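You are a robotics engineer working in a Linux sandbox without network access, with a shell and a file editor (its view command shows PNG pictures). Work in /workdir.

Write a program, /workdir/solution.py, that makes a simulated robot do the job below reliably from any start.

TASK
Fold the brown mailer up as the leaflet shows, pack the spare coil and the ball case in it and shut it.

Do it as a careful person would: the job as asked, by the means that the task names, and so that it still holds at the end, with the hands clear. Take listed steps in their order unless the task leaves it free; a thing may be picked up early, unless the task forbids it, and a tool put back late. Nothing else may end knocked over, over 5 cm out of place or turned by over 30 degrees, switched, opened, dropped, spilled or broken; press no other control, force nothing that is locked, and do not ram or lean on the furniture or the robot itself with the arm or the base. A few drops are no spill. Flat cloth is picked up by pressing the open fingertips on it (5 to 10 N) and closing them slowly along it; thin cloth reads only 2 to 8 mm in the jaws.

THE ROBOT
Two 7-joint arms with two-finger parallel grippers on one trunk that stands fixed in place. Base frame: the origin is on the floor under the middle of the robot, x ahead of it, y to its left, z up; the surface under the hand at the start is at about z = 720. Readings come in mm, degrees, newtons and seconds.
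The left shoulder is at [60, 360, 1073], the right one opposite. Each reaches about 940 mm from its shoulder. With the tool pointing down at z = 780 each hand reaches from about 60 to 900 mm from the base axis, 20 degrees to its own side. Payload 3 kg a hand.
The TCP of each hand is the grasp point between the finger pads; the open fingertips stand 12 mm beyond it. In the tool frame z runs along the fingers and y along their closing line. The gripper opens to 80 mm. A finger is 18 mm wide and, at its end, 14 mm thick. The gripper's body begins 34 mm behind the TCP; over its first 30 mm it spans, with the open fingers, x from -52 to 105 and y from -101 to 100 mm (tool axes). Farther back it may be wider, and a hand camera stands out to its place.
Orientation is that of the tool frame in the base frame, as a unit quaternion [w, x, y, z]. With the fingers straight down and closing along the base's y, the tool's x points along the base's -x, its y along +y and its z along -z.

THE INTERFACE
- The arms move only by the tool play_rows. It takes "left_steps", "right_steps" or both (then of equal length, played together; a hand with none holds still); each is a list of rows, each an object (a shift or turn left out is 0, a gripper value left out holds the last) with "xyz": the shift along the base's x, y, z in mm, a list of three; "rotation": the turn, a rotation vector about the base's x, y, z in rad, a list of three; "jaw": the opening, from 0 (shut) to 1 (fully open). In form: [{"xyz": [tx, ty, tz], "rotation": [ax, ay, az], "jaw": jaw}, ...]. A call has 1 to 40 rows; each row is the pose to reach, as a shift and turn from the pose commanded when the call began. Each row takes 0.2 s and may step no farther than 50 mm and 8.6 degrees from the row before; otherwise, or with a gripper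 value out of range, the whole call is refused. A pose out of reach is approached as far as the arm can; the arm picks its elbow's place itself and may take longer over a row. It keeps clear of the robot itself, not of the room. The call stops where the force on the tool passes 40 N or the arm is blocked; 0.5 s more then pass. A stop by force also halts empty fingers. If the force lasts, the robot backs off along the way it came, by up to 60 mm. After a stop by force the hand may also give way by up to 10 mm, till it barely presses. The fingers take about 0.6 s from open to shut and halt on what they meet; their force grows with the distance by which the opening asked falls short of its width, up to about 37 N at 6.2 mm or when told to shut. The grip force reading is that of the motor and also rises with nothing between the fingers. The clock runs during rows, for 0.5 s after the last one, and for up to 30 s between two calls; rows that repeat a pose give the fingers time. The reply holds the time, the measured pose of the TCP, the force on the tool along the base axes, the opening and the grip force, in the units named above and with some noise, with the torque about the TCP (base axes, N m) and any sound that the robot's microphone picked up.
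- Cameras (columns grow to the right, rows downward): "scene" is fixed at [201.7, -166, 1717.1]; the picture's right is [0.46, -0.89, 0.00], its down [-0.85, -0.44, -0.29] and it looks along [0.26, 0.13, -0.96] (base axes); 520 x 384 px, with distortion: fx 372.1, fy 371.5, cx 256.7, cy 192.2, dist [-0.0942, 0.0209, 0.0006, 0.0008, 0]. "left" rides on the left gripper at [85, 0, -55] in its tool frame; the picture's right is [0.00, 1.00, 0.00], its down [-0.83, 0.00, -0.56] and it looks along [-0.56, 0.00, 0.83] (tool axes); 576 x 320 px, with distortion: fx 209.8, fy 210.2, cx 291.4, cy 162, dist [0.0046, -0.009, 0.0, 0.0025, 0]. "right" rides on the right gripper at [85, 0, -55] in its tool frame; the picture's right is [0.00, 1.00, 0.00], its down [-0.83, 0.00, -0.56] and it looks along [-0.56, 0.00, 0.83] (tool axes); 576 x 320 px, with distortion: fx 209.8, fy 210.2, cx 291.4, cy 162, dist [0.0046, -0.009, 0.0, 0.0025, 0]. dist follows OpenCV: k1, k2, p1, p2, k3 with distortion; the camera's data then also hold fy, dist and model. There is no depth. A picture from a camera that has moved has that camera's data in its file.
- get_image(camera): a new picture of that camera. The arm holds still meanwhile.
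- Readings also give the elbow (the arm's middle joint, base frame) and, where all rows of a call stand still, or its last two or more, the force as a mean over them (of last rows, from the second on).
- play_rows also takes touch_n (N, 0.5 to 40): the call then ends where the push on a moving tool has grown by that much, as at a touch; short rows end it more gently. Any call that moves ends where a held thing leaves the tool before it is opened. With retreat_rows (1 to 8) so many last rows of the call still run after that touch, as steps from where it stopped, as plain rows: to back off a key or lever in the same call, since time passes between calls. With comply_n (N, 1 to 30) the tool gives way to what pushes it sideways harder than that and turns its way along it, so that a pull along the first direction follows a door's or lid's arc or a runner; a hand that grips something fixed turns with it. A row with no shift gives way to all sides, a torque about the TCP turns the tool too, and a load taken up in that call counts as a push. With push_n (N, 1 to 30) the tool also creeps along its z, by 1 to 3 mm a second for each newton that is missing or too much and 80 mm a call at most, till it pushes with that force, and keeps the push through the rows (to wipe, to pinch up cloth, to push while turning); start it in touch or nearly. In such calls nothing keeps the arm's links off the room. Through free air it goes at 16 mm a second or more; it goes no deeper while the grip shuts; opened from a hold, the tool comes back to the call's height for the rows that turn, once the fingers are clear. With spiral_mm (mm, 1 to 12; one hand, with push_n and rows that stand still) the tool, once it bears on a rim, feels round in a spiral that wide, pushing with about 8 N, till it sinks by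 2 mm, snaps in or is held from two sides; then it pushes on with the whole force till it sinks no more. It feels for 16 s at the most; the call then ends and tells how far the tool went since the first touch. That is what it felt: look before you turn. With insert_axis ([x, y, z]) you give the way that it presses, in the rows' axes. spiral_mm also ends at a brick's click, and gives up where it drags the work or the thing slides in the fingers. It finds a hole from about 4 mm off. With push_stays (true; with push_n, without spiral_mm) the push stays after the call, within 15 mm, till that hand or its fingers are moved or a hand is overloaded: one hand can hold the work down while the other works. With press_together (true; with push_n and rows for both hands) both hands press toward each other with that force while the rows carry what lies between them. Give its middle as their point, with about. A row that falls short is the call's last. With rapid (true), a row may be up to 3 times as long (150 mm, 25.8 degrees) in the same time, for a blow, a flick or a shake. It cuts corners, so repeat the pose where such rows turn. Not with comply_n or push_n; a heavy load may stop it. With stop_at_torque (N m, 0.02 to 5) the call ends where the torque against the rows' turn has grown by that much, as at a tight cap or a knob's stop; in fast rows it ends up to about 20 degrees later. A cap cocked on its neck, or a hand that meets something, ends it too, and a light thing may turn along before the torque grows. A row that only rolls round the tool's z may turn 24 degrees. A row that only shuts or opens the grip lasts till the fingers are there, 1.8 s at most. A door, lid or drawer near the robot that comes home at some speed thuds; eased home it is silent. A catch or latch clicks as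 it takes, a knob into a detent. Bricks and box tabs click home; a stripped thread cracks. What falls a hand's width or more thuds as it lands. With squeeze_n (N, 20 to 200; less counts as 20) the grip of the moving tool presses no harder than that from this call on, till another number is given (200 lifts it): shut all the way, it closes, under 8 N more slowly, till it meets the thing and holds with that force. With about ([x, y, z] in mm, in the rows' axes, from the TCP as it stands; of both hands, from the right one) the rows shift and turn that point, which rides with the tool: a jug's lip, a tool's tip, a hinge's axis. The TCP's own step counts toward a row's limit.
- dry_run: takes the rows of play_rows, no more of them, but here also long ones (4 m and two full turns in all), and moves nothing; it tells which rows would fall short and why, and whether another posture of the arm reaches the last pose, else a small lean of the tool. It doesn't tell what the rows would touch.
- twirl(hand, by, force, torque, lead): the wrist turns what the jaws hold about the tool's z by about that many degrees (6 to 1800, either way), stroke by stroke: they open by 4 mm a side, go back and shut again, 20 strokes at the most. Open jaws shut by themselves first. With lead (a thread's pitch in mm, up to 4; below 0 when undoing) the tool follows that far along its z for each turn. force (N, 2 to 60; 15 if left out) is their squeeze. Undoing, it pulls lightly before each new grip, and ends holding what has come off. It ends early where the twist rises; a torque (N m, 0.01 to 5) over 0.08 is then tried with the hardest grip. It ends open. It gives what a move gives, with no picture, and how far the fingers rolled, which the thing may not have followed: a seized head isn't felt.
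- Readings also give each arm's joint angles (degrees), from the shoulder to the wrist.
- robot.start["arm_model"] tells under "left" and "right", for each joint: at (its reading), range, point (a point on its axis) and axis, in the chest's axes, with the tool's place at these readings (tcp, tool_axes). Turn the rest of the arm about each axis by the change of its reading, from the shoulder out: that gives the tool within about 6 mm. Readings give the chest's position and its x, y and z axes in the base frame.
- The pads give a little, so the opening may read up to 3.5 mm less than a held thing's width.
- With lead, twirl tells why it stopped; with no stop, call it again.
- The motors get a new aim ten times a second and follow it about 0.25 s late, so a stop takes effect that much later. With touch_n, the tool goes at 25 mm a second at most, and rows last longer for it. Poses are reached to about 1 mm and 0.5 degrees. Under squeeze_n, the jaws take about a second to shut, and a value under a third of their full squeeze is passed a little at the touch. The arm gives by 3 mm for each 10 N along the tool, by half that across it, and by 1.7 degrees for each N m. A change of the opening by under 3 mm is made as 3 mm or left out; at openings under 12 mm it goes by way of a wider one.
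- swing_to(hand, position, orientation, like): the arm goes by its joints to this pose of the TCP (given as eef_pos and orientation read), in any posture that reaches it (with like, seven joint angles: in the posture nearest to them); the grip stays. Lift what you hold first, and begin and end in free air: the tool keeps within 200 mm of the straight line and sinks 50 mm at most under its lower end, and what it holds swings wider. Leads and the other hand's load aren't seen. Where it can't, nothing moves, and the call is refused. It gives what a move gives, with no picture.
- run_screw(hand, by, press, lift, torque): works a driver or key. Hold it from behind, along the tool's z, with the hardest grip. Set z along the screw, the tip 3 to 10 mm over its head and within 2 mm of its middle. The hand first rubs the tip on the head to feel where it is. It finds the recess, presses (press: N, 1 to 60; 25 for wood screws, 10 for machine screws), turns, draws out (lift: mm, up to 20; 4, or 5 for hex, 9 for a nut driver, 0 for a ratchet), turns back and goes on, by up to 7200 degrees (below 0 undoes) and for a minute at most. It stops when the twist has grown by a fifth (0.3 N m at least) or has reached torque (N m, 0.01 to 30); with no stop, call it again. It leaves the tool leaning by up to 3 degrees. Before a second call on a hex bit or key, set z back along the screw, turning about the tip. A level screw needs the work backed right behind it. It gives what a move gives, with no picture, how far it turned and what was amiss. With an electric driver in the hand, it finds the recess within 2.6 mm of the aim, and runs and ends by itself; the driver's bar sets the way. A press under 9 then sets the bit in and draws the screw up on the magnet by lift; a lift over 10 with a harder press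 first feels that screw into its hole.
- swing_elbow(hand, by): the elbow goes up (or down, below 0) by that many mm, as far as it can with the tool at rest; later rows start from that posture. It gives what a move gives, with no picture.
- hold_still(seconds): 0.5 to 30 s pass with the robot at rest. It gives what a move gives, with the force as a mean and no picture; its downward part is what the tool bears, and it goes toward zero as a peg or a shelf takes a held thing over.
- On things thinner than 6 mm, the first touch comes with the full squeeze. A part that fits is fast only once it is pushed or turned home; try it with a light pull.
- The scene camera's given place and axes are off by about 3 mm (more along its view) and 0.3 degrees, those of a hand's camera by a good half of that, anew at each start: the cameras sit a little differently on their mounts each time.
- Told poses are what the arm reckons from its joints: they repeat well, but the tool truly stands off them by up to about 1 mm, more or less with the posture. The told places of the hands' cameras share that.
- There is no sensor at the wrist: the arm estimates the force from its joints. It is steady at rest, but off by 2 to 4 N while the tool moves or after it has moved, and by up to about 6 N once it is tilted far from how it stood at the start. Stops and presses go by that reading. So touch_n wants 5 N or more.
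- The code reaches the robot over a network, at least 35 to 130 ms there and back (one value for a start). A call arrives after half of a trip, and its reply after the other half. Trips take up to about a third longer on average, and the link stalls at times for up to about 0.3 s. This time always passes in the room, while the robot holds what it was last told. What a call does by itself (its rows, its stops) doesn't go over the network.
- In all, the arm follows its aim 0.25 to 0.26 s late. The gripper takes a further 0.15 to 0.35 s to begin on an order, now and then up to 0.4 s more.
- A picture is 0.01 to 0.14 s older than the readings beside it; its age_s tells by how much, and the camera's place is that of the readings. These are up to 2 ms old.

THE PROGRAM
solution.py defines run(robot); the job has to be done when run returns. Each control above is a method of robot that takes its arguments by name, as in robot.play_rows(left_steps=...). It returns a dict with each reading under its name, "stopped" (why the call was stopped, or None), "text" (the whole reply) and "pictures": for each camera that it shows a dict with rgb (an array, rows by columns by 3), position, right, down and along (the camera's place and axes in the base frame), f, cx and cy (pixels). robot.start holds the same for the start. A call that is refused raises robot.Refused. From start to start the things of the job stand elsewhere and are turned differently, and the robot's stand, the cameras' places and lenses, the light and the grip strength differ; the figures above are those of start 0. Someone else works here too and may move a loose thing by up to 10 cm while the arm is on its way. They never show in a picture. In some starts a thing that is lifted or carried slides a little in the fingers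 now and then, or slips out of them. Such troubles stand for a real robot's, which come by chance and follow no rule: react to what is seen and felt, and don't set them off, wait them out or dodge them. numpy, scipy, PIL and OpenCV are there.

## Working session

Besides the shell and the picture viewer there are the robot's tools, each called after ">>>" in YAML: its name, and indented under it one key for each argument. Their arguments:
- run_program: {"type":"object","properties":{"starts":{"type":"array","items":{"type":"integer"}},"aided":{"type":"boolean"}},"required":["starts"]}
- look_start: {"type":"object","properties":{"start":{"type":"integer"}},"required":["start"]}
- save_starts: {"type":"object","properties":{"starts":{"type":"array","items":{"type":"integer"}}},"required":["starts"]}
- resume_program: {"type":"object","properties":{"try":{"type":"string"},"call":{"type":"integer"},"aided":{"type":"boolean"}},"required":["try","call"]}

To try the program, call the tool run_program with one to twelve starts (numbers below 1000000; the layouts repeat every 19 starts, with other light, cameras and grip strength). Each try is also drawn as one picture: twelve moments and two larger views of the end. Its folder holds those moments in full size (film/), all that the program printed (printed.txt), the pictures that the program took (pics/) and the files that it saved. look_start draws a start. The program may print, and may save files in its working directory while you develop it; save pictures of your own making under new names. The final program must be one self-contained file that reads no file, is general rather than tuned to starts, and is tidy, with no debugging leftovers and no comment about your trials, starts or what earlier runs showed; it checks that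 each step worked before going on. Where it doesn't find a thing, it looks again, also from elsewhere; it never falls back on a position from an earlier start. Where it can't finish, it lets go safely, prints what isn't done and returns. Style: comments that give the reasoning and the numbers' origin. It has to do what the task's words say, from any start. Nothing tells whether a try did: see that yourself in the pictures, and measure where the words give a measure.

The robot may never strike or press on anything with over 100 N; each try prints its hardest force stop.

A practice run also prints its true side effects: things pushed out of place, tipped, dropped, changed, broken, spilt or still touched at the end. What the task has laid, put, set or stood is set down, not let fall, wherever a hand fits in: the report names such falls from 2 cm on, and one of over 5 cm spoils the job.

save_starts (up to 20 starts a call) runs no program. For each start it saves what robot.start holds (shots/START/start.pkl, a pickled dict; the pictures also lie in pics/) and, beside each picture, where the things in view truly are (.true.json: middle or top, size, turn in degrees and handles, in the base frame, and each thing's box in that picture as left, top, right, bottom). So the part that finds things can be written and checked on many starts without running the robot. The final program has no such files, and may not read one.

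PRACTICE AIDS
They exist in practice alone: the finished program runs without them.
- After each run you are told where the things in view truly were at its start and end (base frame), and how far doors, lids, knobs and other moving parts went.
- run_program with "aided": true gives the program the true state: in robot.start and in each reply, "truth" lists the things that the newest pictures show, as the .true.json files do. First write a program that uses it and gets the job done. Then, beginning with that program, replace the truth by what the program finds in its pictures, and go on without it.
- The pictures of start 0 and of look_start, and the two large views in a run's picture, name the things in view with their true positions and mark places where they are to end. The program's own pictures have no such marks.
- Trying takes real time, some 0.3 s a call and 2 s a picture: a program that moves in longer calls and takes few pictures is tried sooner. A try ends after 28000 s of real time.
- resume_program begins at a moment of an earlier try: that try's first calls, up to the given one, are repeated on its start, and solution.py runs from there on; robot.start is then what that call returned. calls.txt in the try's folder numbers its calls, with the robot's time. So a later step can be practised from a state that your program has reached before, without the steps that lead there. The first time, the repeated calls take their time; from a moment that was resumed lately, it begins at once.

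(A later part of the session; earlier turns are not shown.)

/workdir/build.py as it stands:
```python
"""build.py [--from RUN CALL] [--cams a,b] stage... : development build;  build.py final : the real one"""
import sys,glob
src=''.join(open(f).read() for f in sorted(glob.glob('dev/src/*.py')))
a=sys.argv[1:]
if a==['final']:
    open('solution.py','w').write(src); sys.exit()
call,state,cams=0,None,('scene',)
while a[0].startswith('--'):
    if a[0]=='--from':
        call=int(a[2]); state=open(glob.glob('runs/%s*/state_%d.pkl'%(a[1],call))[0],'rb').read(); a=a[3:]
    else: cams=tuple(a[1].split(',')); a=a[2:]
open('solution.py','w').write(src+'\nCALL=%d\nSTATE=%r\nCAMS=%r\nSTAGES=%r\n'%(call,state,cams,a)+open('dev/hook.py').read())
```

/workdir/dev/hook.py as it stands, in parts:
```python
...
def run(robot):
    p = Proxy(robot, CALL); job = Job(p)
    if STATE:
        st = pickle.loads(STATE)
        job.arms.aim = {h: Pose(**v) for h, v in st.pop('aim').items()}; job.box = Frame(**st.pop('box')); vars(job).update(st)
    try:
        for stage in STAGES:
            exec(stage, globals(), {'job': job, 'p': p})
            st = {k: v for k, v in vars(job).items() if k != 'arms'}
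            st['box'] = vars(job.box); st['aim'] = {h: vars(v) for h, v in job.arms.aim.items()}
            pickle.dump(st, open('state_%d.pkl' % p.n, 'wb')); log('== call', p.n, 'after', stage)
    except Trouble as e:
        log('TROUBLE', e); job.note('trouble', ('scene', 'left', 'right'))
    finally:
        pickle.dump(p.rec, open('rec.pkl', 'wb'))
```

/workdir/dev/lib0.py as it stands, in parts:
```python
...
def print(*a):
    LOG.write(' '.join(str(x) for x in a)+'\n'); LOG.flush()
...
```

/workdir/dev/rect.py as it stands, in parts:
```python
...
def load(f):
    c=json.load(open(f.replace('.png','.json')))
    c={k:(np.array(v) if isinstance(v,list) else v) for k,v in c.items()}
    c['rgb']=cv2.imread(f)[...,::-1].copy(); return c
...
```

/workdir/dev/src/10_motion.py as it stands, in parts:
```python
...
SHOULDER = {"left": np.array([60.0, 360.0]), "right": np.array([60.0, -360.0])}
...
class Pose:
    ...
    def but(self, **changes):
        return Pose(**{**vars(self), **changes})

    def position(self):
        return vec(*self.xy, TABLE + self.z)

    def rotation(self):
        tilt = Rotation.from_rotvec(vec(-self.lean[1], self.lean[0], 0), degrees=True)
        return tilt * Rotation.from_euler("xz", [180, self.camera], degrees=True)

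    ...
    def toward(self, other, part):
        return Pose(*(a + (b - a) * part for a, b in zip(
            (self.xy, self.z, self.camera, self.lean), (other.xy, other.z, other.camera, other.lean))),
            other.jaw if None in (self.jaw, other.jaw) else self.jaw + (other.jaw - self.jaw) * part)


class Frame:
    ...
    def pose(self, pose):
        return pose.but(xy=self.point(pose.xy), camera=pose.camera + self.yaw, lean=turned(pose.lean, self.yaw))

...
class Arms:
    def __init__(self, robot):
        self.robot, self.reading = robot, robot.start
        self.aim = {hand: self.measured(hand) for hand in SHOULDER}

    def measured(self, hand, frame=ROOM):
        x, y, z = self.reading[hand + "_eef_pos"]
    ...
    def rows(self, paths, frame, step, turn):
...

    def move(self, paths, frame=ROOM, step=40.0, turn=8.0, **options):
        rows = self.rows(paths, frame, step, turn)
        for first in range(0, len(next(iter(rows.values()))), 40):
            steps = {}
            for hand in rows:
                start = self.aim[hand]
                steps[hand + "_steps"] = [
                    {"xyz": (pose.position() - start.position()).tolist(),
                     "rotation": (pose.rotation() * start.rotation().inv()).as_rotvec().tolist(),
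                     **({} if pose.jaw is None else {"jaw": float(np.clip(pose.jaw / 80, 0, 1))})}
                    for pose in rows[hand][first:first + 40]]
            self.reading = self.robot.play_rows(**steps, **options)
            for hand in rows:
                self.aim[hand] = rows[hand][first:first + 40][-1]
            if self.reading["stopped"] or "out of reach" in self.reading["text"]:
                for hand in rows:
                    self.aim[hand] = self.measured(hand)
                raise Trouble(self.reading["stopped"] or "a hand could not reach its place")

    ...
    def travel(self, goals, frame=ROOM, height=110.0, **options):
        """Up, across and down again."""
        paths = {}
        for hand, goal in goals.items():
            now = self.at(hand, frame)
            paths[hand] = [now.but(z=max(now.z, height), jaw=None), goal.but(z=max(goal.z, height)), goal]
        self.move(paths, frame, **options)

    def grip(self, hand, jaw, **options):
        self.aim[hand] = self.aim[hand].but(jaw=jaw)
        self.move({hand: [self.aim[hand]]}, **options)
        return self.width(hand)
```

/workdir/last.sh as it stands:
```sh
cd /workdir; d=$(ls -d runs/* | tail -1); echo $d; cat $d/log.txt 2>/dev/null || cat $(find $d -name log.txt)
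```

```bash
cd /workdir && ./last.sh; cat dev/lib0.py; cat dev/e1.py; ls runs; cat mont.py
```

```text
runs/021_start5
== call 0 after true_frame(job,())
   ! 3 ['stops so far: 1, the hardest at 40 N', 'stopped in row 7 (right hand): the force on the tool passed its limit at 40 N (the readings are from after the stop); the commanded pose is now the measured one']
TROUBLE stopped in row 7 (right hand): the force on the tool passed its limit at 40 N (the readings are from after the stop); the commanded pose is now the measured one
6 t=8 trouble: box[0 0] z0 yaw0 tilt0 
     l(-18 25 17) e[0.1 0.2 6.2] F[ 0 -1  2] w30 q567(12 2 -75) Ey257 | r(30 -124 13) e[0. 0. 0.] F[0 0 2] w10 q567(-14 7 -47) Ey-285 | 
import numpy as np
from scipy.spatial.transform import Rotation as Rot
np.set_printoptions(precision=1,suppress=True,linewidth=160)
def R_of(q): return Rot.from_quat([q[1],q[2],q[3],q[0]]).as_matrix()
Rx=lambda a: Rot.from_euler('x',a,degrees=True).as_matrix()
Ry=lambda a: Rot.from_euler('y',a,degrees=True).as_matrix()
Rz=lambda a: Rot.from_euler('z',a,degrees=True).as_matrix()
DOWN=np.diag([-1.,1,-1])
A=lambda *a: np.array(a,float)
HANDS=('left','right')
LOG=open('log.txt','w')
def print(*a):
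    LOG.write(' '.join(str(x) for x in a)+'\n'); LOG.flush()
class Bot:
    def __init__(s,robot):
        s.r=robot; s.last=robot.start; s.cmd={}; s.T={}; s.n=0; s.rec=[]
        for h in HANDS: s.sync(h)
        s.note(robot.start)
        s.O=A(0,0,720); s.M=np.eye(3)
    def pose(s,h): return np.array(s.last[h+'_eef_pos']),R_of(s.last[h+'_orientation'])
    def sync(s,h): s.cmd[h]=s.pose(h)
    def note(s,r):
        t=r.get('truth')
        if t:
            for x in (t['things'] if isinstance(t,dict) else t): s.T[x['name'].replace('brown mailer ','')]=x
    def frame(s):
        m=s.T['brown mailer']; s.O=A(m['centre'][0],m['centre'][1],720); s.M=Rz(m['yaw'])
    def look(s,*cams,tag=''):
        old=s.T; s.T={}
        for c in cams: s.note(s.r.get_image(camera=c)); s.n+=1
        m=s.T.get('brown mailer')
        print('  LOOK',tag,s.n,(m['centre'],m['yaw'],m['tilt']) if m else None,{''.join(w[0] for w in k.split()):v['now'] for k,v in sorted(s.T.items()) if 'now' in v and abs(v['now'])>0.5})
        old.update(s.T); s.T=old
    def play(s,paths,step=30,turn=7,quiet=False,**kw):
        """paths: {hand: [(p,R,jaw)...]} in the work frame, equal lengths"""
        rows={h:[] for h in paths}; cur={h:s.cmd[h] for h in paths}
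        for i in range(len(next(iter(paths.values())))):
            tg={h:(s.O+s.M@np.array(paths[h][i][0],float),s.M@paths[h][i][1]) for h in paths}
            n=max(1,int(np.ceil(max(max(np.linalg.norm(tg[h][0]-cur[h][0])/step,np.degrees(Rot.from_matrix(tg[h][1]@cur[h][1].T).magnitude())/turn) for h in paths))))
            for h in paths:
                rv=Rot.from_matrix(tg[h][1]@cur[h][1].T).as_rotvec()
                for k in range(1,n+1):
                    rows[h].append((cur[h][0]+(tg[h][0]-cur[h][0])*k/n,Rot.from_rotvec(rv*k/n).as_matrix()@cur[h][1],paths[h][i][2] if len(paths[h][i])>2 else None))
                cur[h]=tg[h]
        N=len(next(iter(rows.values())))
        for a in range(0,N,40):
            args={}
            for h in paths:
                p0,R0=s.cmd[h]; L=[]
                for p,R,j in rows[h][a:a+40]:
                    d={'xyz':[float(v) for v in p-p0],'rotation':[float(v) for v in Rot.from_matrix(R@R0.T).as_rotvec()]}
                    if j is not None: d['jaw']=float(j)/80
                    L.append(d)
                args[h+'_steps']=L
            prev=s.last; r=s.last=s.r.play_rows(**args,**kw); s.n+=1
            s.rec.append((args,kw,{h:s.cmd[h] for h in HANDS},{h:prev[h+'_joint angles'] for h in HANDS},{h:r[h+'_joint angles'] for h in HANDS},r['stopped'])); import pickle; pickle.dump(s.rec,open('rec.pkl','wb'))
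            extra=[l for l in r['text'].split('\n') if not l.startswith(('left_','right_','chest','clock','left joints','right joints','truth'))]
            for h in paths:
                s.cmd[h]=rows[h][a:a+40][-1][:2]
                p,R=s.pose(h); err=p-s.cmd[h][0]
                if not quiet or r['stopped']: print(s.n,h[0],s.M.T@(p-s.O),'err',s.M.T@err,'F',s.M.T@np.array(r[h+'_wrist_force']),'w',r[h+'_gripper_width'],'E',np.array(r[h+'_elbow']).astype(int),(r['stopped'] or '').split(';')[0],[e[:150] for e in extra if not e.startswith(('stop','hardest'))] or '')
                if r['stopped'] or 'push_n' in kw or 'comply_n' in kw or np.linalg.norm(err)>6: s.sync(h)
            if r['stopped']: break
        return r
    def go(s,h,p,R=None,jaw=None,**kw):
        if R is None: R=s.M.T@s.cmd[h][1]
        return s.play({h:[(p,R,jaw)]},**kw)
    def at(s,h): return s.M.T@(s.cmd[h][0]-s.O)
    def rot(s,h): return s.M.T@s.cmd[h][1]
    def by(s,h,d,**kw): return s.go(h,s.at(h)+d,**kw)
def tool(z,x):
    z=np.array(z,float); z/=np.linalg.norm(z); x=np.array(x,float); x-=z*(x@z); x/=np.linalg.norm(x)
    return np.array([x,np.cross(z,x),z]).T
def run(robot):
    b=Bot(robot); b.frame()
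    Dl=tool([0,-.2,-1],[0,1,0])
    b.play({'left':[([-25,75,40],b.rot('left')),([-20,150,40],Dl),([-20,150,22],Dl)]},step=10,turn=3,quiet=True)
    b.play({'left':[([-20,150,11],Dl)]},step=2)
    def ear(phi,r=30,z=38,jaw=None):
        t=np.radians(phi); e=A(np.cos(t),np.sin(t),0)
        return (A(85,-52.4,z)+r*e,tool([0,0,-1],e),jaw)
    b.look('right'); b.frame()
    b.play({'right':[([60,-120,110],b.rot('right')),ear(0,z=110,jaw=50),ear(0)]},step=15,quiet=True)
    b.play({'right':[ear(0,jaw=0)]*2},squeeze_n=20); b.look('right')
    for a in (-15,-30,-45,-60,0,45,90,120,135,145):
        a0=np.degrees(np.arctan2(*b.rot('right')[1::-1,0]))
        r=b.play({'right':[ear(x) for x in np.linspace(a0,a,int(abs(a-a0)/7)+2)[1:]]}); b.look('right',tag=(a,b.last['right_torque'][2],b.last['right_joint angles'][6]))
        if r['stopped'] and a>0: break
002_start0
003_start0
004_start0
005_start0
006_start0
007_start5
008_start5
009_start5
010_start9
011_start9
012_start2
013_start2
014_start2
015_start2
016_start2
017_start2
018_start2
019_start2
020_start2
021_start5
import sys,glob
from PIL import Image, ImageDraw
def mont(fs,out,cols=3,scale=1,rot=True):
    w,h=int(576*scale),int(384*scale) if any('scene' in f for f in fs) else int(320*scale)
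    W=Image.new('RGB',(w*cols,h*((len(fs)+cols-1)//cols)))
    for i,f in enumerate(fs):
        im=Image.open(f).convert('RGB')
        if rot and 'scene' not in f and 'film' not in f: im=im.rotate(180)
        if scale!=1: im=im.resize((int(im.width*scale),int(im.height*scale)),Image.BICUBIC)
        ImageDraw.Draw(im).text((3,3),f.split('/')[-1],fill=(255,255,0))
        W.paste(im,(w*(i%cols),h*(i//cols)))
    W.save(out)
if __name__=='__main__':
    d=sorted(glob.glob('runs/*'))[-1] if sys.argv[1]=='last' else glob.glob('runs/%s*'%sys.argv[1])[0]
    fs=[f for f in sorted(glob.glob(d+'/pics/*.png')) if '/000_' not in f]
    a,b=(int(sys.argv[2]),int(sys.argv[3])) if len(sys.argv)>3 else (0,len(fs))
    cols=int(sys.argv[4]) if len(sys.argv)>4 else 3
    sc=float(sys.argv[5]) if len(sys.argv)>5 else 1
    print(d,len(fs)); mont(fs[a:b],sys.argv[6] if len(sys.argv)>6 else 'm1.png',cols,sc)
```

View /workdir/start0/pics/000_scene.png

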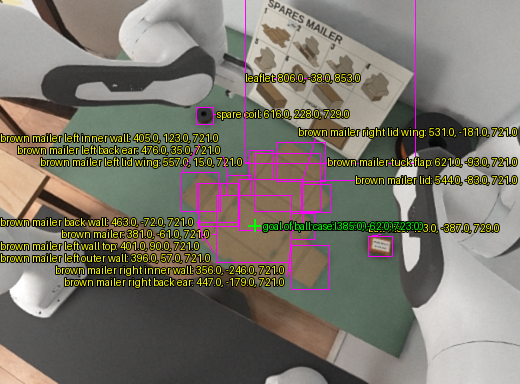

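```bash
cd /workdir && cat runs/021_start5/calls.txt | cut -c1-600; python3 - <<'E'
import pickle
r=pickle.load(open('runs/021_start5/rec.pkl','rb'))
for n,kw,q,p in r:
    print(n,{k:(len(v),v[0],v[-1]) if isinstance(v,list) else v for k,v in kw.items()},p)
E
```

```text
1 4.0 s play_rows
2 5.8 s play_rows
3 7.7 s play_rows
4 7.8 s get_image
5 7.8 s get_image
6 7.9 s get_image
1 {'left_steps': (17, {'xyz': [0.0, 5.684341886080802e-14, 0.0], 'rotation': [0.0, 0.0, 0.0]}, {'xyz': [-141.34549771334662, -245.03818246417958, -221.20000000000005], 'rotation': [-0.2983647005698826, -0.2588411053972153, -1.6891709989659387], 'jaw': 0.375}), 'right_steps': (17, {'xyz': [0.0, 0.0, 0.0], 'rotation': [1.482300288563452e-19, -8.672143549924945e-19, 4.421489877249766e-22]}, {'xyz': [-126.40095720198536, 115.68411887603881, -296.29999999999995], 'rotation': [-0.004292434035683029, 0.004937880504729936, 1.429165385066859], 'jaw': 0.0})} {'left': ([432.3, -26.2, 742.6], [0.115, 0.742, 0.647, -0.133]), 'right': ([458.4, -184.5, 742.1], [-0.001, -0.656, 0.755, -0.001])}
2 {'left_steps': (6, {'xyz': [0.0, 0.0, -1.8666666666666742], 'rotation': [0.0, 0.0, 0.0], 'jaw': 0.375}, {'xyz': [0.0, 3.552713678800501e-15, -11.200000000000045], 'rotation': [0.0, 0.0, 0.0], 'jaw': 0.375})} {'left': ([432.7, -25.8, 736.7], [0.115, 0.743, 0.647, -0.131]), 'right': ([458.3, -184.5, 742.4], [0.0, -0.656, 0.755, -0.001])}
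3 {'right_steps': (8, {'xyz': [0.0, 0.0, -2.5750000000000455], 'rotation': [0.0, 0.0, 0.0], 'jaw': 0.0}, {'xyz': [1.6004906610407375, 11.388082790528074, -10.299999999999955], 'rotation': [0.0, 0.0, 0.0], 'jaw': 0.0})} {'left': ([432.8, -25.6, 737.0], [0.114, 0.742, 0.647, -0.132]), 'right': ([459.2, -180.4, 732.9], [0.001, -0.657, 0.754, -0.002])}
```

```bash
cd /workdir && ls runs/016_start2 runs/021_start5; for r in 012 013 014 015 016 017 018 019; do echo == $r; cat runs/${r}_start2/log.txt | cut -c1-220 | head -30; done
```

```text
runs/016_start2:
calls.txt
film
film.png
log.txt
pics
printed.txt
rec.pkl
solution.py

runs/021_start5:
calls.txt
film
film.png
log.txt
pics
printed.txt
rec.pkl
solution.py
state_0.pkl
== 012
2 l [-25.   38.3  17.5] err [0.  0.3 8.5] F [-4.6  3.6 17.5] w 0.0 E [ 325  267 1239]  
3 r [  25.1 -122.1   12.2] err [ 0.1 -4.1  0.5] F [-1.3 -8.8 -0.6] w 0.0 E [ 324 -298 1256]  
4 r [  25.7 -118.3   35.5] err [ 0.7 -5.7 -0.1] F [ -0.1 -10.9  -2.1] w 0.0 E [ 313 -299 1270]  
  LOOK  5 ([568.0, -51.0, 724.0], 11.0, 2) {'bw': 2.5, 'fw': 14.7}
6 r [  24.2 -122.2   34.9] err [-0.8 11.8 21.9] F [-1.1  0.5  1.8] w 0.0 E [ 312 -304 1271] stopped in row 2 (left hand): the force on the tool passed its limit at 40 N (the readings are from after the stop) 
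  LOOK rel 7 ([569.0, -52.0, 721.0], 11.0, 0) {}
8 r [  25.3 -100.8   46.6] err [0.3 1.6 0.9] F [-0.9  1.7  1.3] w 0.0 E [ 307 -296 1276]  
  LOOK  9 ([568.0, -45.0, 721.0], 12.0, 0) {}
  LOOK rel 11 ([568.0, -45.0, 721.0], 12.0, 0) {}
  LOOK  13 ([568.0, -45.0, 721.0], 12.0, 0) {}
14 r [ 24.7 -62.   47.8] err [-0.3  0.9  0.8] F [-0.   1.3  0.5] w 0.0 E [ 306 -282 1273]  
  LOOK  15 ([568.0, -45.0, 721.0], 12.0, 0) {}
  LOOK rel 17 ([568.0, -45.0, 721.0], 12.0, 0) {}
18 r [ 25.3 -55.4  48. ] err [0.3 1.6 1. ] F [-1.   0.6 -0.1] w 0.0 E [ 306 -280 1271]  
  LOOK  19 ([568.0, -45.0, 721.0], 12.0, 0) {}
  LOOK rel 21 ([568.0, -45.0, 721.0], 12.0, 0) {}
22 r [ 25.1 -49.6  47.9] err [0.1 1.2 0.9] F [-0.2 -0.4 -0.2] w 0.0 E [ 305 -275 1271]  
  LOOK  23 ([568.0, -45.0, 721.0], 12.0, 0) {}
  LOOK rel 25 ([568.0, -45.0, 721.0], 12.0, 0) {}
26 r [ 25.4 -42.7  47.8] err [0.4 1.1 0.8] F [-2.  -0.1  1.7] w 0.0 E [ 311 -284 1268]  
  LOOK  27 ([568.0, -45.0, 721.0], 12.0, 0) {}
  LOOK rel 29 ([568.0, -45.0, 721.0], 12.0, 0) {}
30 r [ 25.4 -34.   47.6] err [0.4 1.3 0.6] F [-0.9  0.7  0.1] w 0.0 E [ 317 -295 1264]  
  LOOK  31 ([568.0, -45.0, 721.0], 12.0, 0) {}
  LOOK rel 33 ([568.0, -45.0, 721.0], 12.0, 0) {}
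  LOOK  34 ([568.0, -45.0, 721.0], 12.0, 0) {}
  LOOK  36 ([568.0, -45.0, 721.0], 12.0, 0) {}
== 013
2 l [-24.8  15.   17.5] err [0.2 0.  7.5] F [-5.   3.7 16.4] w 0.0 E [ 324  254 1232]  
3 r [  25.5 -121.9   12.3] err [ 0.5 -3.9  0.6] F [-0.5 -8.  -0.7] w 0.0 E [ 324 -298 1255]  
4 r [  25.3 -117.    36. ] err [ 0.3 -4.4  0.4] F [-0.1 -8.1  1.3] w 0.0 E [ 313 -300 1270]  
  LOOK  5 ([568.0, -52.0, 721.0], 11.0, 0) {'fw': 20.9}
  LOOK rel 7 ([568.0, -52.0, 721.0], 11.0, 0) {'fw': 3.9}
8 r [  26.2 -107.7   48. ] err [ 1.2 -5.3  2.3] F [-0.1 -8.8  5.4] w 0.0 E [ 307 -298 1276]  
  LOOK  9 ([568.0, -51.0, 721.0], 12.0, 0) {'fw': 39.3}
  LOOK rel 11 ([568.0, -51.0, 721.0], 12.0, 0) {'fw': 15.3}
  LOOK  13 ([568.0, -50.0, 721.0], 12.0, 0) {'fw': 32.9}
14 r [  27.7 -105.3   43. ] err [  2.7 -42.4  -4. ] F [-0.2  3.5  0.9] w 0.0 E [ 319 -323 1269] stopped in row 4 (left hand): the force on the tool passed its limit at 40 N (the readings are from after the stop) 
  LOOK  15 ([566.0, -40.0, 721.0], 13.0, 0) {'fw': 15.5}
  LOOK rel 17 ([566.0, -40.0, 721.0], 13.0, 0) {'fw': 15.5}
18 r [ 24.5 -57.6  46.8] err [-0.5 -0.6 -0.2] F [-2.8  0.8 -0.1] w 0.0 E [ 316 -303 1267]  
  LOOK  19 ([566.0, -40.0, 721.0], 13.0, 0) {'fw': 15.4}
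  LOOK rel 21 ([566.0, -40.0, 721.0], 13.0, 0) {'fw': 15.4}
22 r [ 24.8 -51.6  47.2] err [-0.2 -0.8  0.2] F [-0.8  2.7  0.8] w 0.0 E [ 316 -301 1267]  
  LOOK  23 ([566.0, -40.0, 721.0], 13.0, 0) {'fw': 15.4}
  LOOK rel 25 ([566.0, -40.0, 721.0], 13.0, 0) {'fw': 15.4}
26 r [ 25.4 -44.7  47.2] err [ 0.4 -0.9  0.2] F [-2.   0.4  0.6] w 0.0 E [ 322 -312 1262]  
  LOOK  27 ([566.0, -40.0, 721.0], 13.0, 0) {'fw': 15.4}
  LOOK rel 29 ([567.0, -40.0, 721.0], 13.0, 0) {'fw': 15.4}
30 r [ 24.7 -35.4  46.1] err [-0.3 -0.1 -0.9] F [-0.4  0.5 -1. ] w 0.0 E [ 327 -318 1256]  
  LOOK  31 ([567.0, -40.0, 721.0], 14.0, 0) {'fw': 15.4}
  LOOK rel 33 ([567.0, -41.0, 721.0], 14.0, 0) {'fw': 15.4}
  LOOK  34 ([567.0, -41.0, 721.0], 14.0, 0) {'fw': 15.4}
  LOOK  36 ([567.0, -41.0, 721.0], 14.0, 0) {'fw': 15.4}
== 014
2 l [-24.7  25.2  17.5] err [0.3 0.2 7.5] F [-5.   3.4 17.1] w 0.0 E [ 325  261 1234]  
3 r [  25.4 -122.3   12.3] err [ 0.4 -4.3  0.6] F [-0.5 -7.7  0.1] w 0.0 E [ 324 -299 1256]  
4 r [  25.5 -115.8   38.7] err [ 0.5 -4.5  0.5] F [-0.3 -7.6  1.1] w 0.0 E [ 312 -300 1271]  
  LOOK  5 ([568.0, -52.0, 721.0], 11.0, 0) {'fw': 23.1}
  LOOK rel 7 ([568.0, -52.0, 721.0], 11.0, 0) {'fw': 5.0}
8 r [ 25.  -93.9  58. ] err [ 0.  -3.5  3.1] F [-2.1 -8.7  8. ] w 0.0 E [ 302 -296 1282]  
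  LOOK  9 ([568.0, -51.0, 721.0], 12.0, 0) {'fw': 57.7}
  LOOK rel 11 ([568.0, -51.0, 721.0], 12.0, 0) {'fw': 25.8}
  LOOK  13 ([568.0, -51.0, 721.0], 12.0, 0) {'fw': 69.2}
14 r [ 25.7 -72.2  55.5] err [ 0.7 -1.6 13.5] F [-8.5 -8.7 28.6] w 0.0 E [ 302 -284 1278]  
  LOOK  15 ([568.0, -51.0, 721.0], 12.0, 0) {'fw': 79.7}
  LOOK rel 17 ([569.0, -51.0, 721.0], 12.0, 0) {'fw': 33.9}
18 r [ 25.  -63.3  41.6] err [-0.  -0.4 -0.4] F [-2.7 -1.   1.6] w 0.0 E [ 308 -279 1269]  
  LOOK  19 ([569.0, -51.0, 721.0], 12.0, 0) {'fw': 89.3}
  LOOK rel 21 ([569.0, -51.0, 721.0], 12.0, 0) {'fw': 43.0}
22 r [ 25.3 -58.2  41.9] err [ 0.3 -2.9 -0.1] F [ 0.2 -4.9  0.5] w 0.0 E [ 313 -286 1267]  
  LOOK  23 ([569.0, -50.0, 721.0], 12.0, 0) {'fw': 94.4}
  LOOK rel 25 ([569.0, -50.0, 721.0], 12.0, 0) {'fw': 47.0}
26 r [ 25.1 -49.2  41. ] err [ 0.1 -2.5 -1. ] F [-1.5 -6.4  1.6] w 0.0 E [ 318 -296 1261]  
  LOOK  27 ([569.0, -50.0, 721.0], 12.0, 0) {'fw': 112.5}
  LOOK rel 29 ([569.0, -50.0, 721.0], 12.0, 0) {'fw': 55.3}
30 r [ 25.3 -36.7  42. ] err [ 0.3 -1.7  0. ] F [-1.5 -3.6  0.5] w 0.0 E [ 328 -314 1255]  
  LOOK  31 ([569.0, -50.0, 721.0], 13.0, 0) {'fw': 130.1}
  LOOK rel 33 ([569.0, -50.0, 721.0], 13.0, 0) {'fw': 65.6}
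  LOOK  34 ([570.0, -50.0, 721.0], 13.0, 0) {'fw': 65.6}
  LOOK  36 ([570.0, -51.0, 721.0], 13.0, 0) {'fw': 65.6}
== 015
6 r [ 25.3 -57.   52.7] err [ 0.3 -0.8  1.6] F [-0.5 -2.9  1.5] w 0.0 E [ 304 -279 1273]  
  LOOK  7 ([568.0, -51.0, 721.0], 12.0, 0) {'fw': 97.0}
  LOOK  9 ([558.0, -8.0, 721.0], 15.0, 0) {'fw': 49.5}
  LOOK rel 11 ([560.0, -8.0, 721.0], 15.0, 0) {'fw': 47.7}
12 r [ 25.  -40.4  50.6] err [ 0.  -2.4  7.2] F [-6.2 -7.6 15.7] w 0.0 E [ 306 -275 1271]  
  LOOK  13 ([560.0, -8.0, 721.0], 15.0, 0) {'fw': 67.2}
  LOOK rel 15 ([560.0, -8.0, 721.0], 15.0, 0) {'fw': 47.7}
16 r [ 24.3 -29.8  33.4] err [-0.7 -0.6 -0.2] F [ 0.1 -0.3 -0.3] w 0.0 E [ 313 -269 1258]  
  LOOK  17 ([560.0, -8.0, 721.0], 15.0, 0) {'fw': 78.4}
  LOOK rel 19 ([560.0, -8.0, 721.0], 15.0, 0) {'fw': 47.7}
20 r [ 24.6 -26.1  27.7] err [-0.4 -1.   3.1] F [-1.3 -2.9  7.4] w 0.0 E [ 313 -264 1254]  
  LOOK  21 ([560.0, -8.0, 721.0], 15.0, 0) {'fw': 82.5}
  LOOK rel 23 ([560.0, -8.0, 721.0], 15.0, 0) {'fw': 47.7}
24 r [ 24.6 -24.3  27.7] err [-0.4 -0.9 12.9] F [-12.5  -7.2  29.4] w 0.0 E [ 316 -266 1253]  
  LOOK  25 ([560.0, -8.0, 721.0], 15.0, 0) {'fw': 84.5}
26 r [ 25.6 -23.2  25.4] err [  0.6  97.8 -21.6] F [1.5 0.6 0.5] w 3.4 E [ 317 -266 1251] stopped in row 2 (right hand): the force on the tool passed its limit at 47 N (the readings are from after the stop) 
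  LOOK rel 27 ([554.0, 13.0, 721.0], 15.0, 0) {'fw': 61.8}
29 r [ 25.3 -60.3  48.9] err [ 0.3 -0.3  1.3] F [-1.   1.4  0.7] w 0.0 E [ 308 -287 1271]  
  LOOK  30 ([555.0, 14.0, 721.0], 15.0, 0) {'fw': 36.0}
  LOOK rel 32 ([555.0, 14.0, 721.0], 15.0, 0) {'fw': 36.0}
33 r [ 24.9 -76.4  34.5] err [-0.1 -0.7  0.9] F [-0.7  0.9 -0.2] w 0.0 E [ 315 -292 1264]  
  LOOK  34 ([555.0, 14.0, 721.0], 15.0, 0) {'fw': 36.0}
  LOOK rel 36 ([555.0, 14.0, 721.0], 15.0, 0) {'fw': 36.0}
37 r [ 25.6 -82.   17.4] err [ 0.6 -0.7  1.3] F [-2.3 -0.2  0.7] w 0.0 E [ 322 -291 1255]  
  LOOK  38 ([555.0, 14.0, 721.0], 15.0, 0) {'fw': 36.0}
  LOOK rel 40 ([555.0, 13.0, 721.0], 15.0, 0) {'fw': 36.0}
  LOOK  41 ([555.0, 13.0, 721.0], 15.0, 0) {'fw': 36.0}
== 016
6 r [ 25.3 -57.4  52.4] err [ 0.3 -1.2  1.3] F [-2.8 -1.8  2.2] w 0.0 E [ 304 -280 1275]  
  LOOK  7 ([568.0, -51.0, 721.0], 12.0, 0) {'fw': 95.3}
  LOOK rel 9 ([568.0, -51.0, 721.0], 12.0, 0) {'fw': 55.8}
11 r [ 24.7 -38.7  44.4] err [-0.3 -0.7  1. ] F [-1.8 -2.6  2.9] w 0.0 E [ 308 -272 1267]  
  LOOK  12 ([568.0, -51.0, 721.0], 12.0, 0) {'fw': 127.5, 'l': 0.6}
  LOOK rel 14 ([569.0, -51.0, 722.0], 12.0, 1) {'fw': 64.7, 'l': 0.6}
15 r [ 25.2 -32.6  38.3] err [ 0.2 -3.4  4.7] F [ -7.5 -10.4  11.9] w 0.0 E [ 310 -270 1261]  
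  LOOK  16 ([569.0, -51.0, 721.0], 12.0, 0) {'fw': 140.3, 'lfe': -5.5, 'l': 0.6, 'rfe': -5.5}
  LOOK rel 18 ([569.0, -51.0, 722.0], 12.0, 0) {'fw': 74.1, 'lfe': -1.0, 'l': 0.6, 'rfe': -1.0}
19 r [ 25.7 -30.3  36.5] err [ 0.7 -5.2 11.9] F [-13.5 -14.2  27.3] w 0.0 E [ 311 -267 1260]  
  LOOK  20 ([569.0, -51.0, 721.0], 12.0, 0) {'fw': 144.4, 'lfe': -12.9, 'l': 0.6, 'rfe': -12.9}
21 r [ 28.7 -28.7  39.2] err [ 3.7 92.3 -7.8] F [ 4.8 -1.5  4.5] w 2.9 E [ 310 -267 1260] stopped in row 2 (right hand): the force on the tool passed its limit at 48 N (the readings are from after the stop) 
  LOOK rel 22 ([569.0, -47.0, 721.0], 13.0, 0) {'fw': 139.8, 'lbe': 0.7, 'lfe': -8.8, 'rfe': -8.8}
23 r [ 26.8 -28.   34.8] err [ 1.8 -4.6 20. ] F [-0.5 -0.3  7. ] w 0.0 E [ 312 -268 1258] stopped in row 36 (right hand): the force on the tool passed its limit at 43 N (the readings are from after the stop) 
  LOOK  24 ([572.0, -41.0, 721.0], 15.0, 0) {'fw': 139.6, 'lbe': 0.7, 'lfe': -8.0, 'low': 0.6, 'rfe': -8.0}
25 r [ 28.  -26.3  34.6] err [  3.   94.7 -12.4] F [-0.6 -0.7  6.6] w 0.0 E [ 313 -269 1257] stopped in row 4 (right hand): the force on the tool passed its limit at 45 N (the readings are from after the stop) 
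  LOOK rel 26 ([573.0, -40.0, 721.0], 15.0, 0) {'fw': 140.0, 'lbe': 0.7, 'lfe': -9.0, 'rfe': -9.0}
28 r [ 24.4 -59.9  45.4] err [-0.6  0.1 -2.2] F [ 0.4  1.1 -0.8] w 0.0 E [ 310 -286 1270]  
  LOOK  29 ([573.0, -41.0, 721.0], 14.0, 0) {'fw': 46.5, 'lbe': 0.7, 'lfe': -4.6, 'rfe': -4.6}
  LOOK rel 31 ([573.0, -41.0, 721.0], 14.0, 0) {'fw': 64.4, 'lbe': 0.7, 'lfe': -4.6, 'rfe': -4.6}
32 r [ 23.5 -75.3  31.8] err [-1.5  0.3 -1.8] F [1.3 3.8 1. ] w 0.0 E [ 316 -291 1264]  
  LOOK  33 ([572.0, -42.0, 721.0], 14.0, 0) {'fw': 21.5, 'lbe': 0.7, 'lfe': -2.0, 'rfe': -1.9}
  LOOK rel 35 ([572.0, -42.0, 721.0], 14.0, 0) {'fw': 48.2, 'lbe': 0.7, 'lfe': -2.3, 'rfe': -2.3}
36 r [ 24.6 -81.2  15.2] err [-0.4  0.1 -0.9] F [-2.2  2.6  3.3] w 0.0 E [ 324 -291 1253]  
  LOOK  37 ([572.0, -42.0, 721.0], 14.0, 0) {'lbe': 0.7}
  LOOK rel 39 ([572.0, -42.0, 721.0], 14.0, 0) {'fw': 26.2, 'lbe': 0.7, 'lfe': -2.3, 'rfe': -2.3}
  LOOK  40 ([572.0, -42.0, 721.0], 14.0, 0) {'fw': 26.2, 'lbe': 0.7, 'lfe': -2.3, 'rfe': -2.3}
== 017
6 r [ 24.9 -56.4  52.7] err [-0.1 -0.2  1.6] F [-1.1 -2.9  2.9] w 0.0 E [ 302 -277 1274]  
  LOOK  7 ([568.0, -51.0, 721.0], 12.0, 0) {'fw': 97.5}
  LOOK rel 9 ([568.0, -51.0, 721.0], 12.0, 0) {'fw': 47.3}
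10 l [-25.2  75.9  17.9] err [-0.2  0.9  7.9] F [ 0.8 -1.6  0.1] w 0.0 E [ 329  297 1247] stopped in row 9 (left hand): the force on the tool passed its limit at 40 N (the readings are from after the stop) 
  LOOK 0 12 ([566.0, -42.0, 722.0], 12.0, 0) {'fw': 47.3}
  LOOK rel 14 ([576.0, -76.0, 722.0], 10.0, 0) {'fw': 32.3}
  LOOK 5 16 ([576.0, -74.0, 722.0], 10.0, 0) {'fw': 35.7}
  LOOK rel 18 ([577.0, -80.0, 722.0], 10.0, 0) {'fw': 34.0}
  LOOK 10 20 ([577.0, -80.0, 722.0], 10.0, 0) {'fw': 35.6}
  LOOK rel 22 ([577.0, -81.0, 722.0], 10.0, 0) {'fw': 34.9}
  LOOK 20 24 ([577.0, -81.0, 722.0], 10.0, 0) {'fw': 35.6}
  LOOK rel 26 ([577.0, -82.0, 722.0], 10.0, 0) {'fw': 35.1}
  LOOK 30 28 ([578.0, -82.0, 722.0], 10.0, 0) {'fw': 35.6}
  LOOK rel 30 ([578.0, -82.0, 722.0], 10.0, 0) {'fw': 35.3}
  LOOK 60 32 ([578.0, -82.0, 722.0], 10.0, 0) {'fw': 35.7}
  LOOK rel 34 ([578.0, -83.0, 722.0], 10.0, 0) {'fw': 35.6}
  LOOK 120 36 ([578.0, -83.0, 722.0], 10.0, 0) {'fw': 35.7}
  LOOK rel 38 ([578.0, -83.0, 722.0], 10.0, 0) {'fw': 35.6}
  LOOK free 39 ([578.0, -83.0, 722.0], 10.0, 0) {'fw': 35.6}
  LOOK free 40 ([578.0, -83.0, 722.0], 10.0, 0) {'fw': 35.6}
  LOOK free 41 ([578.0, -83.0, 722.0], 10.0, 0) {'fw': 35.6}
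== 018
1 l [-27.2  74.1  18.3] err [-2.2 -0.9 -1.7] F [ 1.2 -0.5  0.3] w 6.0 E [ 330  298 1245] stopped in row 8 (left hand): the force on the tool passed its limit at 40 N (the readings are from after the stop) 
2 l [-26.1  73.8  17.7] err [-1.1 -1.2  4.7] F [-4.2 -0.3 12.2] w 0.0 E [ 330  299 1245]  
  LOOK 0 4 ([571.0, -49.0, 723.0], 12.0, 2) {'bw': 1.7, 'fw': 129.0}
  LOOK rel 6 ([571.0, -49.0, 722.0], 12.0, 0) {'fw': 65.2}
  LOOK 5 8 ([571.0, -49.0, 722.0], 12.0, 0) {'fw': 127.7}
  LOOK rel 10 ([571.0, -49.0, 722.0], 12.0, 0) {'fw': 74.3}
  LOOK 10 12 ([571.0, -49.0, 721.0], 12.0, 0) {'fw': 128.9}
  LOOK rel 14 ([571.0, -49.0, 722.0], 12.0, 0) {'fw': 76.2}
  LOOK 20 16 ([571.0, -49.0, 721.0], 12.0, 0) {'fw': 129.1}
  LOOK rel 18 ([572.0, -49.0, 722.0], 12.0, 0) {'fw': 76.3}
  LOOK 30 20 ([572.0, -49.0, 721.0], 12.0, 0) {'fw': 128.9}
  LOOK rel 22 ([572.0, -49.0, 722.0], 12.0, 0) {'fw': 76.3}
  LOOK 60 24 ([572.0, -49.0, 722.0], 13.0, 0) {'fw': 129.1}
  LOOK rel 26 ([572.0, -49.0, 722.0], 13.0, 0) {'fw': 76.4}
  LOOK free 27 ([572.0, -49.0, 722.0], 13.0, 0) {'fw': 76.4}
== 019
2 r [114.  -32.   50.2] err [ 11.6 -10.6   8.2] F [ 26.8 -15.9   8. ] w 0.0 E [ 338 -258 1210]  
  LOOK  3 ([563.0, -49.0, 728.0], 11.0, 3) {'bw': 2.0, 'fw': 104.8, 'lbe': 2.8, 'llw': 2.3, 'low': 2.5, 'rfe': 39.4, 'riw': 1.2, 'row': -10.4, 'rwt': 6.6}
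4 r [102.4 -24.4  47.4] err [16.6 -3.3  5.4] F [-1.4  3.   0.4] w 0.0 E [ 335 -259 1215] stopped in row 5 (right hand): the force on the tool passed its limit at 46 N (the readings are from after the stop) 
  LOOK  5 ([529.0, -23.0, 721.0], 13.0, 0) {'fw': 80.5, 'lbe': 1.2, 'lfe': -1.3, 'llw': 1.2, 'rfe': 18.6, 'riw': 1.0}
6 r [ 78.3 -29.9  45.1] err [ 1.7 -1.8  3.1] F [1.4 2.2 5.3] w 0.0 E [ 327 -262 1232]  
  LOOK  7 ([506.0, -23.0, 722.0], 14.0, 0) {'fw': 70.2, 'lbe': 1.2, 'lfe': -1.3, 'llw': 1.2, 'rbe': 1.1, 'rfe': 12.7, 'riw': 1.0, 'rlw': 0.8, 'row': 0.9}
8 r [ 71.8 -39.1  43.9] err [ 1.4 -1.3  1.9] F [-0.6  1.9  1. ] w 0.0 E [ 327 -267 1236]  
  LOOK  9 ([502.0, -21.0, 722.0], 13.0, 0) {'fw': 65.2, 'lbe': 1.2, 'lfe': -1.3, 'llw': 1.2, 'rbe': 1.1, 'rfe': 12.5, 'riw': 1.0, 'rlw': 0.8, 'row': 0.6}
10 r [ 59.2 -47.9  43.5] err [ 1.4 -1.7  1.5] F [-0.6  1.2  0.3] w 0.0 E [ 322 -272 1246]  
  LOOK  11 ([502.0, -21.0, 722.0], 13.0, 0) {'fw': 65.2, 'lbe': 1.2, 'lfe': -1.3, 'llw': 1.2, 'rbe': 1.1, 'rfe': 12.5, 'riw': 1.0, 'rlw': 0.8, 'row': 0.6}
  LOOK  12 ([502.0, -21.0, 722.0], 13.0, 0) {'fw': 65.2, 'lbe': 1.2, 'lfe': -1.3, 'llw': 1.2, 'rbe': 1.1, 'rfe': 12.5, 'riw': 1.0, 'rlw': 0.8, 'row': 0.6}
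13 r [115.4 -36.6  43.2] err [ 0.8 -1.5  1.2] F [-2.3  0.3  0.2] w 0.0 E [ 341 -260 1205]  
  LOOK rel 14 ([501.0, -19.0, 722.0], 14.0, 0) {'fw': 66.8, 'lbe': 1.2, 'lfe': -1.3, 'llw': 1.2, 'rbe': 1.1, 'rfe': 16.7, 'riw': 1.0, 'rlw': 0.8}
16 r [ 61.6 -28.7  61.1] err [-61.4  20.3  19.1] F [-0.7  0.1  2.6] w 0.0 E [ 316 -267 1252] stopped in row 2 (right hand): the force on the tool passed its limit at 46 N (the readings are from after the stop) 
  LOOK  17 ([501.0, -22.0, 722.0], 20.0, 0) {'fw': 52.1, 'lbe': 1.2, 'lfe': -1.3, 'llw': 1.2, 'rbe': 1.1, 'rfe': 6.3, 'riw': 1.0, 'rlw': 1.2}
18 r [135.6 -62.2  42. ] err [-1.5 -0.1  0. ] F [-1.1  2.2  2.4] w 0.0 E [ 350 -270 1190]  
  LOOK  19 ([556.0, -52.0, 723.0], 34.0, 2) {'bw': -0.7, 'fw': 31.4, 'lbe': 1.2, 'llw': 1.2, 'rbe': 1.1, 'rfe': -2.6, 'riw': 1.0, 'rlw': 1.2}
20 r [129.8 -73.2  41.4] err [-1.2  0.6 -0.6] F [-1.   1.9 -0.1] w 0.0 E [ 349 -277 1198]  
  LOOK  21 ([554.0, -51.0, 724.0], 29.0, 3) {'bw': -0.8, 'fw': 31.3, 'lbe': 1.2, 'llw': 1.2, 'rbe': 1.1, 'rfe': -2.5, 'riw': 1.0, 'rlw': 1.2}
22 r [120.4 -82.5  41.5] err [-0.8  0.1 -0.5] F [0.1 1.3 1.1] w 0.0 E [ 347 -281 1208]  
  LOOK  23 ([553.0, -43.0, 722.0], 22.0, 0) {'fw': 52.1, 'lbe': 1.1, 'llw': 1.2, 'lwt': 0.9, 'rbe': 1.1, 'rfe': 5.9, 'riw': 1.0, 'rlw': 1.1}
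24 r [101.4 -97.6  41.8] err [-1.  -0.2 -0.2] F [-0.6  2.1  1.1] w 0.0 E [ 342 -291 1222]  
  LOOK  25 ([553.0, -43.0, 722.0], 22.0, 0) {'fw': 53.1, 'lbe': 1.1, 'llw': 1.2, 'lwt': 0.9, 'rbe': 1.1, 'rfe': 5.9, 'riw': 1.0, 'rlw': 1.1}
```

```bash
cd /workdir && sed -n '/^def run/,$p' runs/014_start2/solution.py;  sed -n '/^def run/,$p' runs/018_start2/solution.py
```

```text
def run(robot):
    b=Bot(robot); b.frame()
    Dl=tool([0,-.42,-.906],[0,1,0])
    def fin(y,z,lean=0,x=25):
        R=Rx(lean)@tool([0,0,-1],[0,-1,0])
        return (A(x,y,z)-R@A(-9,0,12),R)
    D=fin(0,0,0)[1]
    b.play({'left':[([-25,60,150],Dl,0),([-25,25,30],Dl),([-25,25,20],Dl)],'right':[([30,-200,150],D,0),fin(-122,15,0),fin(-122,4,0)]},quiet=True)
    b.play({'left':[([-25,25,10],Dl)]},step=2)
    b.play({'right':[fin(-117,-0.3,0),fin(-109,-0.3,0)]},step=3)
    def arc(a,r=56.5,dz=0):
        t=np.radians(a); return fin(-52.4-r*np.cos(t),-.3+r*np.sin(t)+dz,0)
    b.play({'right':[arc(x) for x in (5,10,15,20,25,28)]})
    b.look('right')
    b.play({'right':[fin(-125,25,0),fin(-125,1,0)]},quiet=True)
    b.look('right',tag='rel')
    def poke(a,h=25):
        t=np.radians(a); return fin(-52.4-1.5/np.sin(t)-(h-1.5)/np.tan(t),h)
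    b.play({'right':[fin(-117,0.5),fin(-110,0.5)]+[arc(x,58,-7) for x in (10,17,24,31,38,45,52,60)]},step=5); b.look('right')
    b.play({'right':[fin(-120,35),fin(-120,12)]},step=8,quiet=True); b.look('right',tag='rel')
    b.play({'right':[arc(x,60,-15) for x in (30,40,50,60,70)]},step=5,quiet=True); b.look('right')
    for a in (75,90,105,120,135):
        b.play({'right':[poke(a,30)]},step=5); b.look('right')
        b.play({'right':[fin(-112,25)]},step=8,quiet=True); b.look('right',tag='rel')
    robot.hold_still(seconds=10); b.look('right')
    robot.hold_still(seconds=30); b.look('right','scene')
def run(robot):
    b=Bot(robot); b.frame()
    Dl=tool([0,-.42,-.906],[0,1,0])
    def fin(y,z,lean=0,x=25):
        R=Rx(lean)@tool([0,0,-1],[0,-1,0])
        return (A(x,y,z)-R@A(-9,0,12),R)
    def face(a,r=38):
        t=np.radians(a); return fin(-52.4-r*np.cos(t)-1.4*np.sin(t),1.4+r*np.sin(t)-1.4*np.cos(t))
    b.play({'left':[([-25,25,30],Dl),([-25,75,30],Dl),([-25,75,20],Dl)]},step=10,quiet=True)
    b.play({'left':[([-25,75,13],Dl)]},step=2)
    for t in (0,5,10,20,30,60):
        r=b.play({'right':[face(x,55) for x in (50,60,70,80)]+[face(x) for x in range(90,131,5)]},step=8,quiet=True); b.look('right',tag=t)
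        if r['stopped']: return
        while t>0: robot.hold_still(seconds=min(t,30)); t-=30
        b.play({'right':[face(x) for x in range(130,89,-10)]+[fin(-112,35)]},step=8,quiet=True); b.look('right',tag='rel')
    for i in range(1):
        robot.hold_still(seconds=20); b.look('right',tag='free')
```

```bash
cd /workdir && python3 - <<'E'
s=open('dev/src/10_motion.py').read()
s=s.replace("""(other.xy, other.z, other.camera, other.lean))),
            other.jaw if None in (self.jaw, other.jaw) else self.jaw + (other.jaw - self.jaw) * part)""","""(other.xy, other.z, other.camera, other.lean))), other.jaw)""")
s=s.replace("""        self.aim = {hand: self.measured(hand) for hand in SHOULDER}
""","""        self.aim = {hand: self.measured(hand) for hand in SHOULDER}
        self.jaw = {hand: None for hand in SHOULDER}
""",1)
old=s[s.index("            steps = {}\n"):s.index("            self.reading = self.robot.play_rows")]
s=s.replace(old,"""            steps = {hand + "_steps": [self.row(hand, pose) for pose in rows[hand][first:first + 40]] for hand in rows}
""")
s=s.replace("""    def move(self, paths""","""    def row(self, hand, pose):
        start = self.aim[hand]
        row = {"xyz": (pose.position() - start.position()).tolist(),
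               "rotation": (pose.rotation() * start.rotation().inv()).as_rotvec().tolist()}
        # An order to shut that is given again makes shut fingers open for a moment, so only changes are sent.
        if pose.jaw not in (None, self.jaw[hand]):
            row["jaw"], self.jaw[hand] = pose.jaw / 80, pose.jaw
        return row

    def move(self, paths""")
s=s.replace("self.aim[hand] = rows[hand][first:first + 40][-1]","self.aim[hand] = rows[hand][first:first + 40][-1].but(jaw=None)")
s=s.replace("""                    self.aim[hand] = self.measured(hand)
""","""                    self.aim[hand], self.jaw[hand] = self.measured(hand), None
""")
s=s.replace("""        self.aim[hand] = self.aim[hand].but(jaw=jaw)
        self.move({hand: [self.aim[hand]]}, **options)
""","""        self.move({hand: [self.aim[hand].but(jaw=jaw)]}, **options)
""")
s=s.replace("now.but(z=max(now.z, height), jaw=None)","now.but(z=max(now.z, height))")
open('dev/src/10_motion.py','w').write(s)
s=open('dev/hook.py').read()
s=s.replace("job.box = Frame(**st.pop('box'));","job.box = Frame(**st.pop('box')); job.arms.jaw = st.pop('jaw');")
s=s.replace("st['box'] = vars(job.box);","st['box'] = vars(job.box); st['jaw'] = job.arms.jaw;")
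open('dev/hook.py','w').write(s)
E
python3 build.py 'true_frame(job,())' 'job.front_wall()' 'job.tuck_flap()' 'job.back_wall()'
```

```text
(no output)
```

>>> run_program:
  starts: [5]
  aided: true

```text
start 5: the program ran to its end; ended at 8 s after 6 calls; force stops 1, the hardest at 40 N; side effects: spares is still touched; picture: runs/022_start5/film.png
truly, at the start (base frame, mm): brown mailer middle [447.0, -53.0, 721.0], turned -8.0 degrees; spare coil middle [482.0, 386.0, 729.0], turned -85.0 degrees; brown mailer inside top [447.0, -49.0, 723.0], turned -8.0 degrees; ball case middle [458.0, -287.0, 729.0], turned 129.0 degrees; brown mailer tuck flap middle [482.0, 187.0, 721.0], turned to -0.0 degrees (shut 90.0, open 0.0); brown mailer right lid wing middle [569.0, 96.0, 721.0], turned to 0.0 degrees (shut 90.0, open 0.0); brown mailer lid middle [471.0, 110.0, 721.0], turned to -0.0 degrees (shut 90.0, open 0.0); brown mailer right back ear middle [566.0, 12.0, 721.0], turned to 0.0 degrees (shut 90.0, open 0.0); brown mailer back wall middle [459.0, 29.0, 721.0], turned to -0.0 degrees (shut 90.0, open 0.0); brown mailer left lid wing middle [373.0, 124.0, 721.0], turned to 0.0 degrees (shut 90.0, open 0.0); leaflet middle [820.0, 39.0, 853.0], turned -89.0 degrees; brown mailer right front ear middle [542.0, -149.0, 721.0], turned to -0.0 degrees (shut 90.0, open 0.0); brown mailer left back ear middle [352.0, 44.0, 721.0], turned to 0.0 degrees (shut 90.0, open 0.0); brown mailer right outer wall middle [565.0, -70.0, 721.0], turned to -0.0 degrees (shut 90.0, open 0.0); brown mailer right wall top middle [598.0, -75.0, 721.0], turned to 0.0 degrees (shut 90.0, open 0.0); filament spool middle [820.0, -415.0, 752.0], turned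 -90.0 degrees
truly, at the end (base frame, mm): brown mailer middle [447.0, -53.0, 721.0], turned -8.0 degrees; brown mailer inside top [448.0, -49.0, 723.0], turned -8.0 degrees; ball case middle [458.0, -287.0, 729.0], turned 129.0 degrees; brown mailer front wall middle [435.0, -135.0, 722.0], turned to 0.0 degrees (shut 90.0, open 0.0); brown mailer back wall middle [459.0, 29.0, 722.0], turned to 0.0 degrees (shut 90.0, open 0.0); brown mailer right front ear middle [542.0, -149.0, 722.0], turned to 0.0 degrees (shut 90.0, open 0.0); brown mailer left outer wall middle [329.0, -36.0, 722.0], turned to 0.0 degrees (shut 90.0, open 0.0); brown mailer left back ear middle [352.0, 43.0, 722.0], turned to 0.0 degrees (shut 90.0, open 0.0); brown mailer right back ear middle [566.0, 12.0, 722.0], turned to 0.0 degrees (shut 90.0, open 0.0); brown mailer left wall top middle [296.0, -31.0, 722.0], turned to -0.0 degrees (shut 90.0, open 0.0); brown mailer right outer wall middle [565.0, -70.0, 722.0], turned to 0.0 degrees (shut 90.0, open 0.0); brown mailer left front ear middle [328.0, -118.0, 722.0], turned to 0.0 degrees (shut 90.0, open 0.0); brown mailer lid middle [471.0, 110.0, 722.0], turned to -0.0 degrees (shut 90.0, open 0.0); brown mailer left inner wall middle [263.0, -26.0, 722.0], turned to -0.0 degrees (shut 90.0, open 0.0); brown mailer right wall top middle [598.0, -75.0, 722.0], turned to -0.0 degrees (shut 90.0, open 0.0); brown mailer right lid wing middle [569.0, 95.0, 722.0], turned to -0.0 degrees (shut 90.0, open 0.0)
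truly, parts that move: brown mailer tuck flap turns from 90 (shut) to 0 (open) degrees: -0 at the start, -0 to -0 on the way, -0 at the end; brown mailer right lid wing turns from 90 (shut) to 0 (open) degrees: 0 at the start, 0 to 0 on the way, -0 at the end; brown mailer lid turns from 90 (shut) to 0 (open) degrees: -0 at the start, -0 to -0 on the way, -0 at the end; brown mailer right back ear turns from 90 (shut) to 0 (open) degrees: 0 at the start, 0 to 0 on the way, 0 at the end; brown mailer back wall turns from 90 (shut) to 0 (open) degrees: -0 at the start, -0 to -0 on the way, 0 at the end; brown mailer left lid wing turns from 90 (shut) to 0 (open) degrees: 0 at the start, 0 to 0 on the way, 0 at the end; brown mailer right front ear turns from 90 (shut) to 0 (open) degrees: -0 at the start, -0 to -0 on the way, 0 at the end; brown mailer left back ear turns from 90 (shut) to 0 (open) degrees: 0 at the start, 0 to 0 on the way, 0 at the end
```

```bash
cd /workdir && ./last.sh
```

```text
runs/022_start5
== call 0 after true_frame(job,())
   ! 3 ['stops so far: 1, the hardest at 40 N', 'stopped in row 7 (right hand): the force on the tool passed its limit at 40 N (the readings are from after the stop); the commanded pose is now the measured one']
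TROUBLE stopped in row 7 (right hand): the force on the tool passed its limit at 40 N (the readings are from after the stop); the commanded pose is now the measured one
6 t=8 trouble: box[0 0] z0 yaw0 tilt0 
     l(-18 25 17) e[ 0.2 -0.3  6.2] F[0 0 3] w30 q567(12 2 -75) Ey256 | r(31 -126 13) e[0. 0. 0.] F[-1  1  1] w4 q567(-14 7 -48) Ey-287 | 
```

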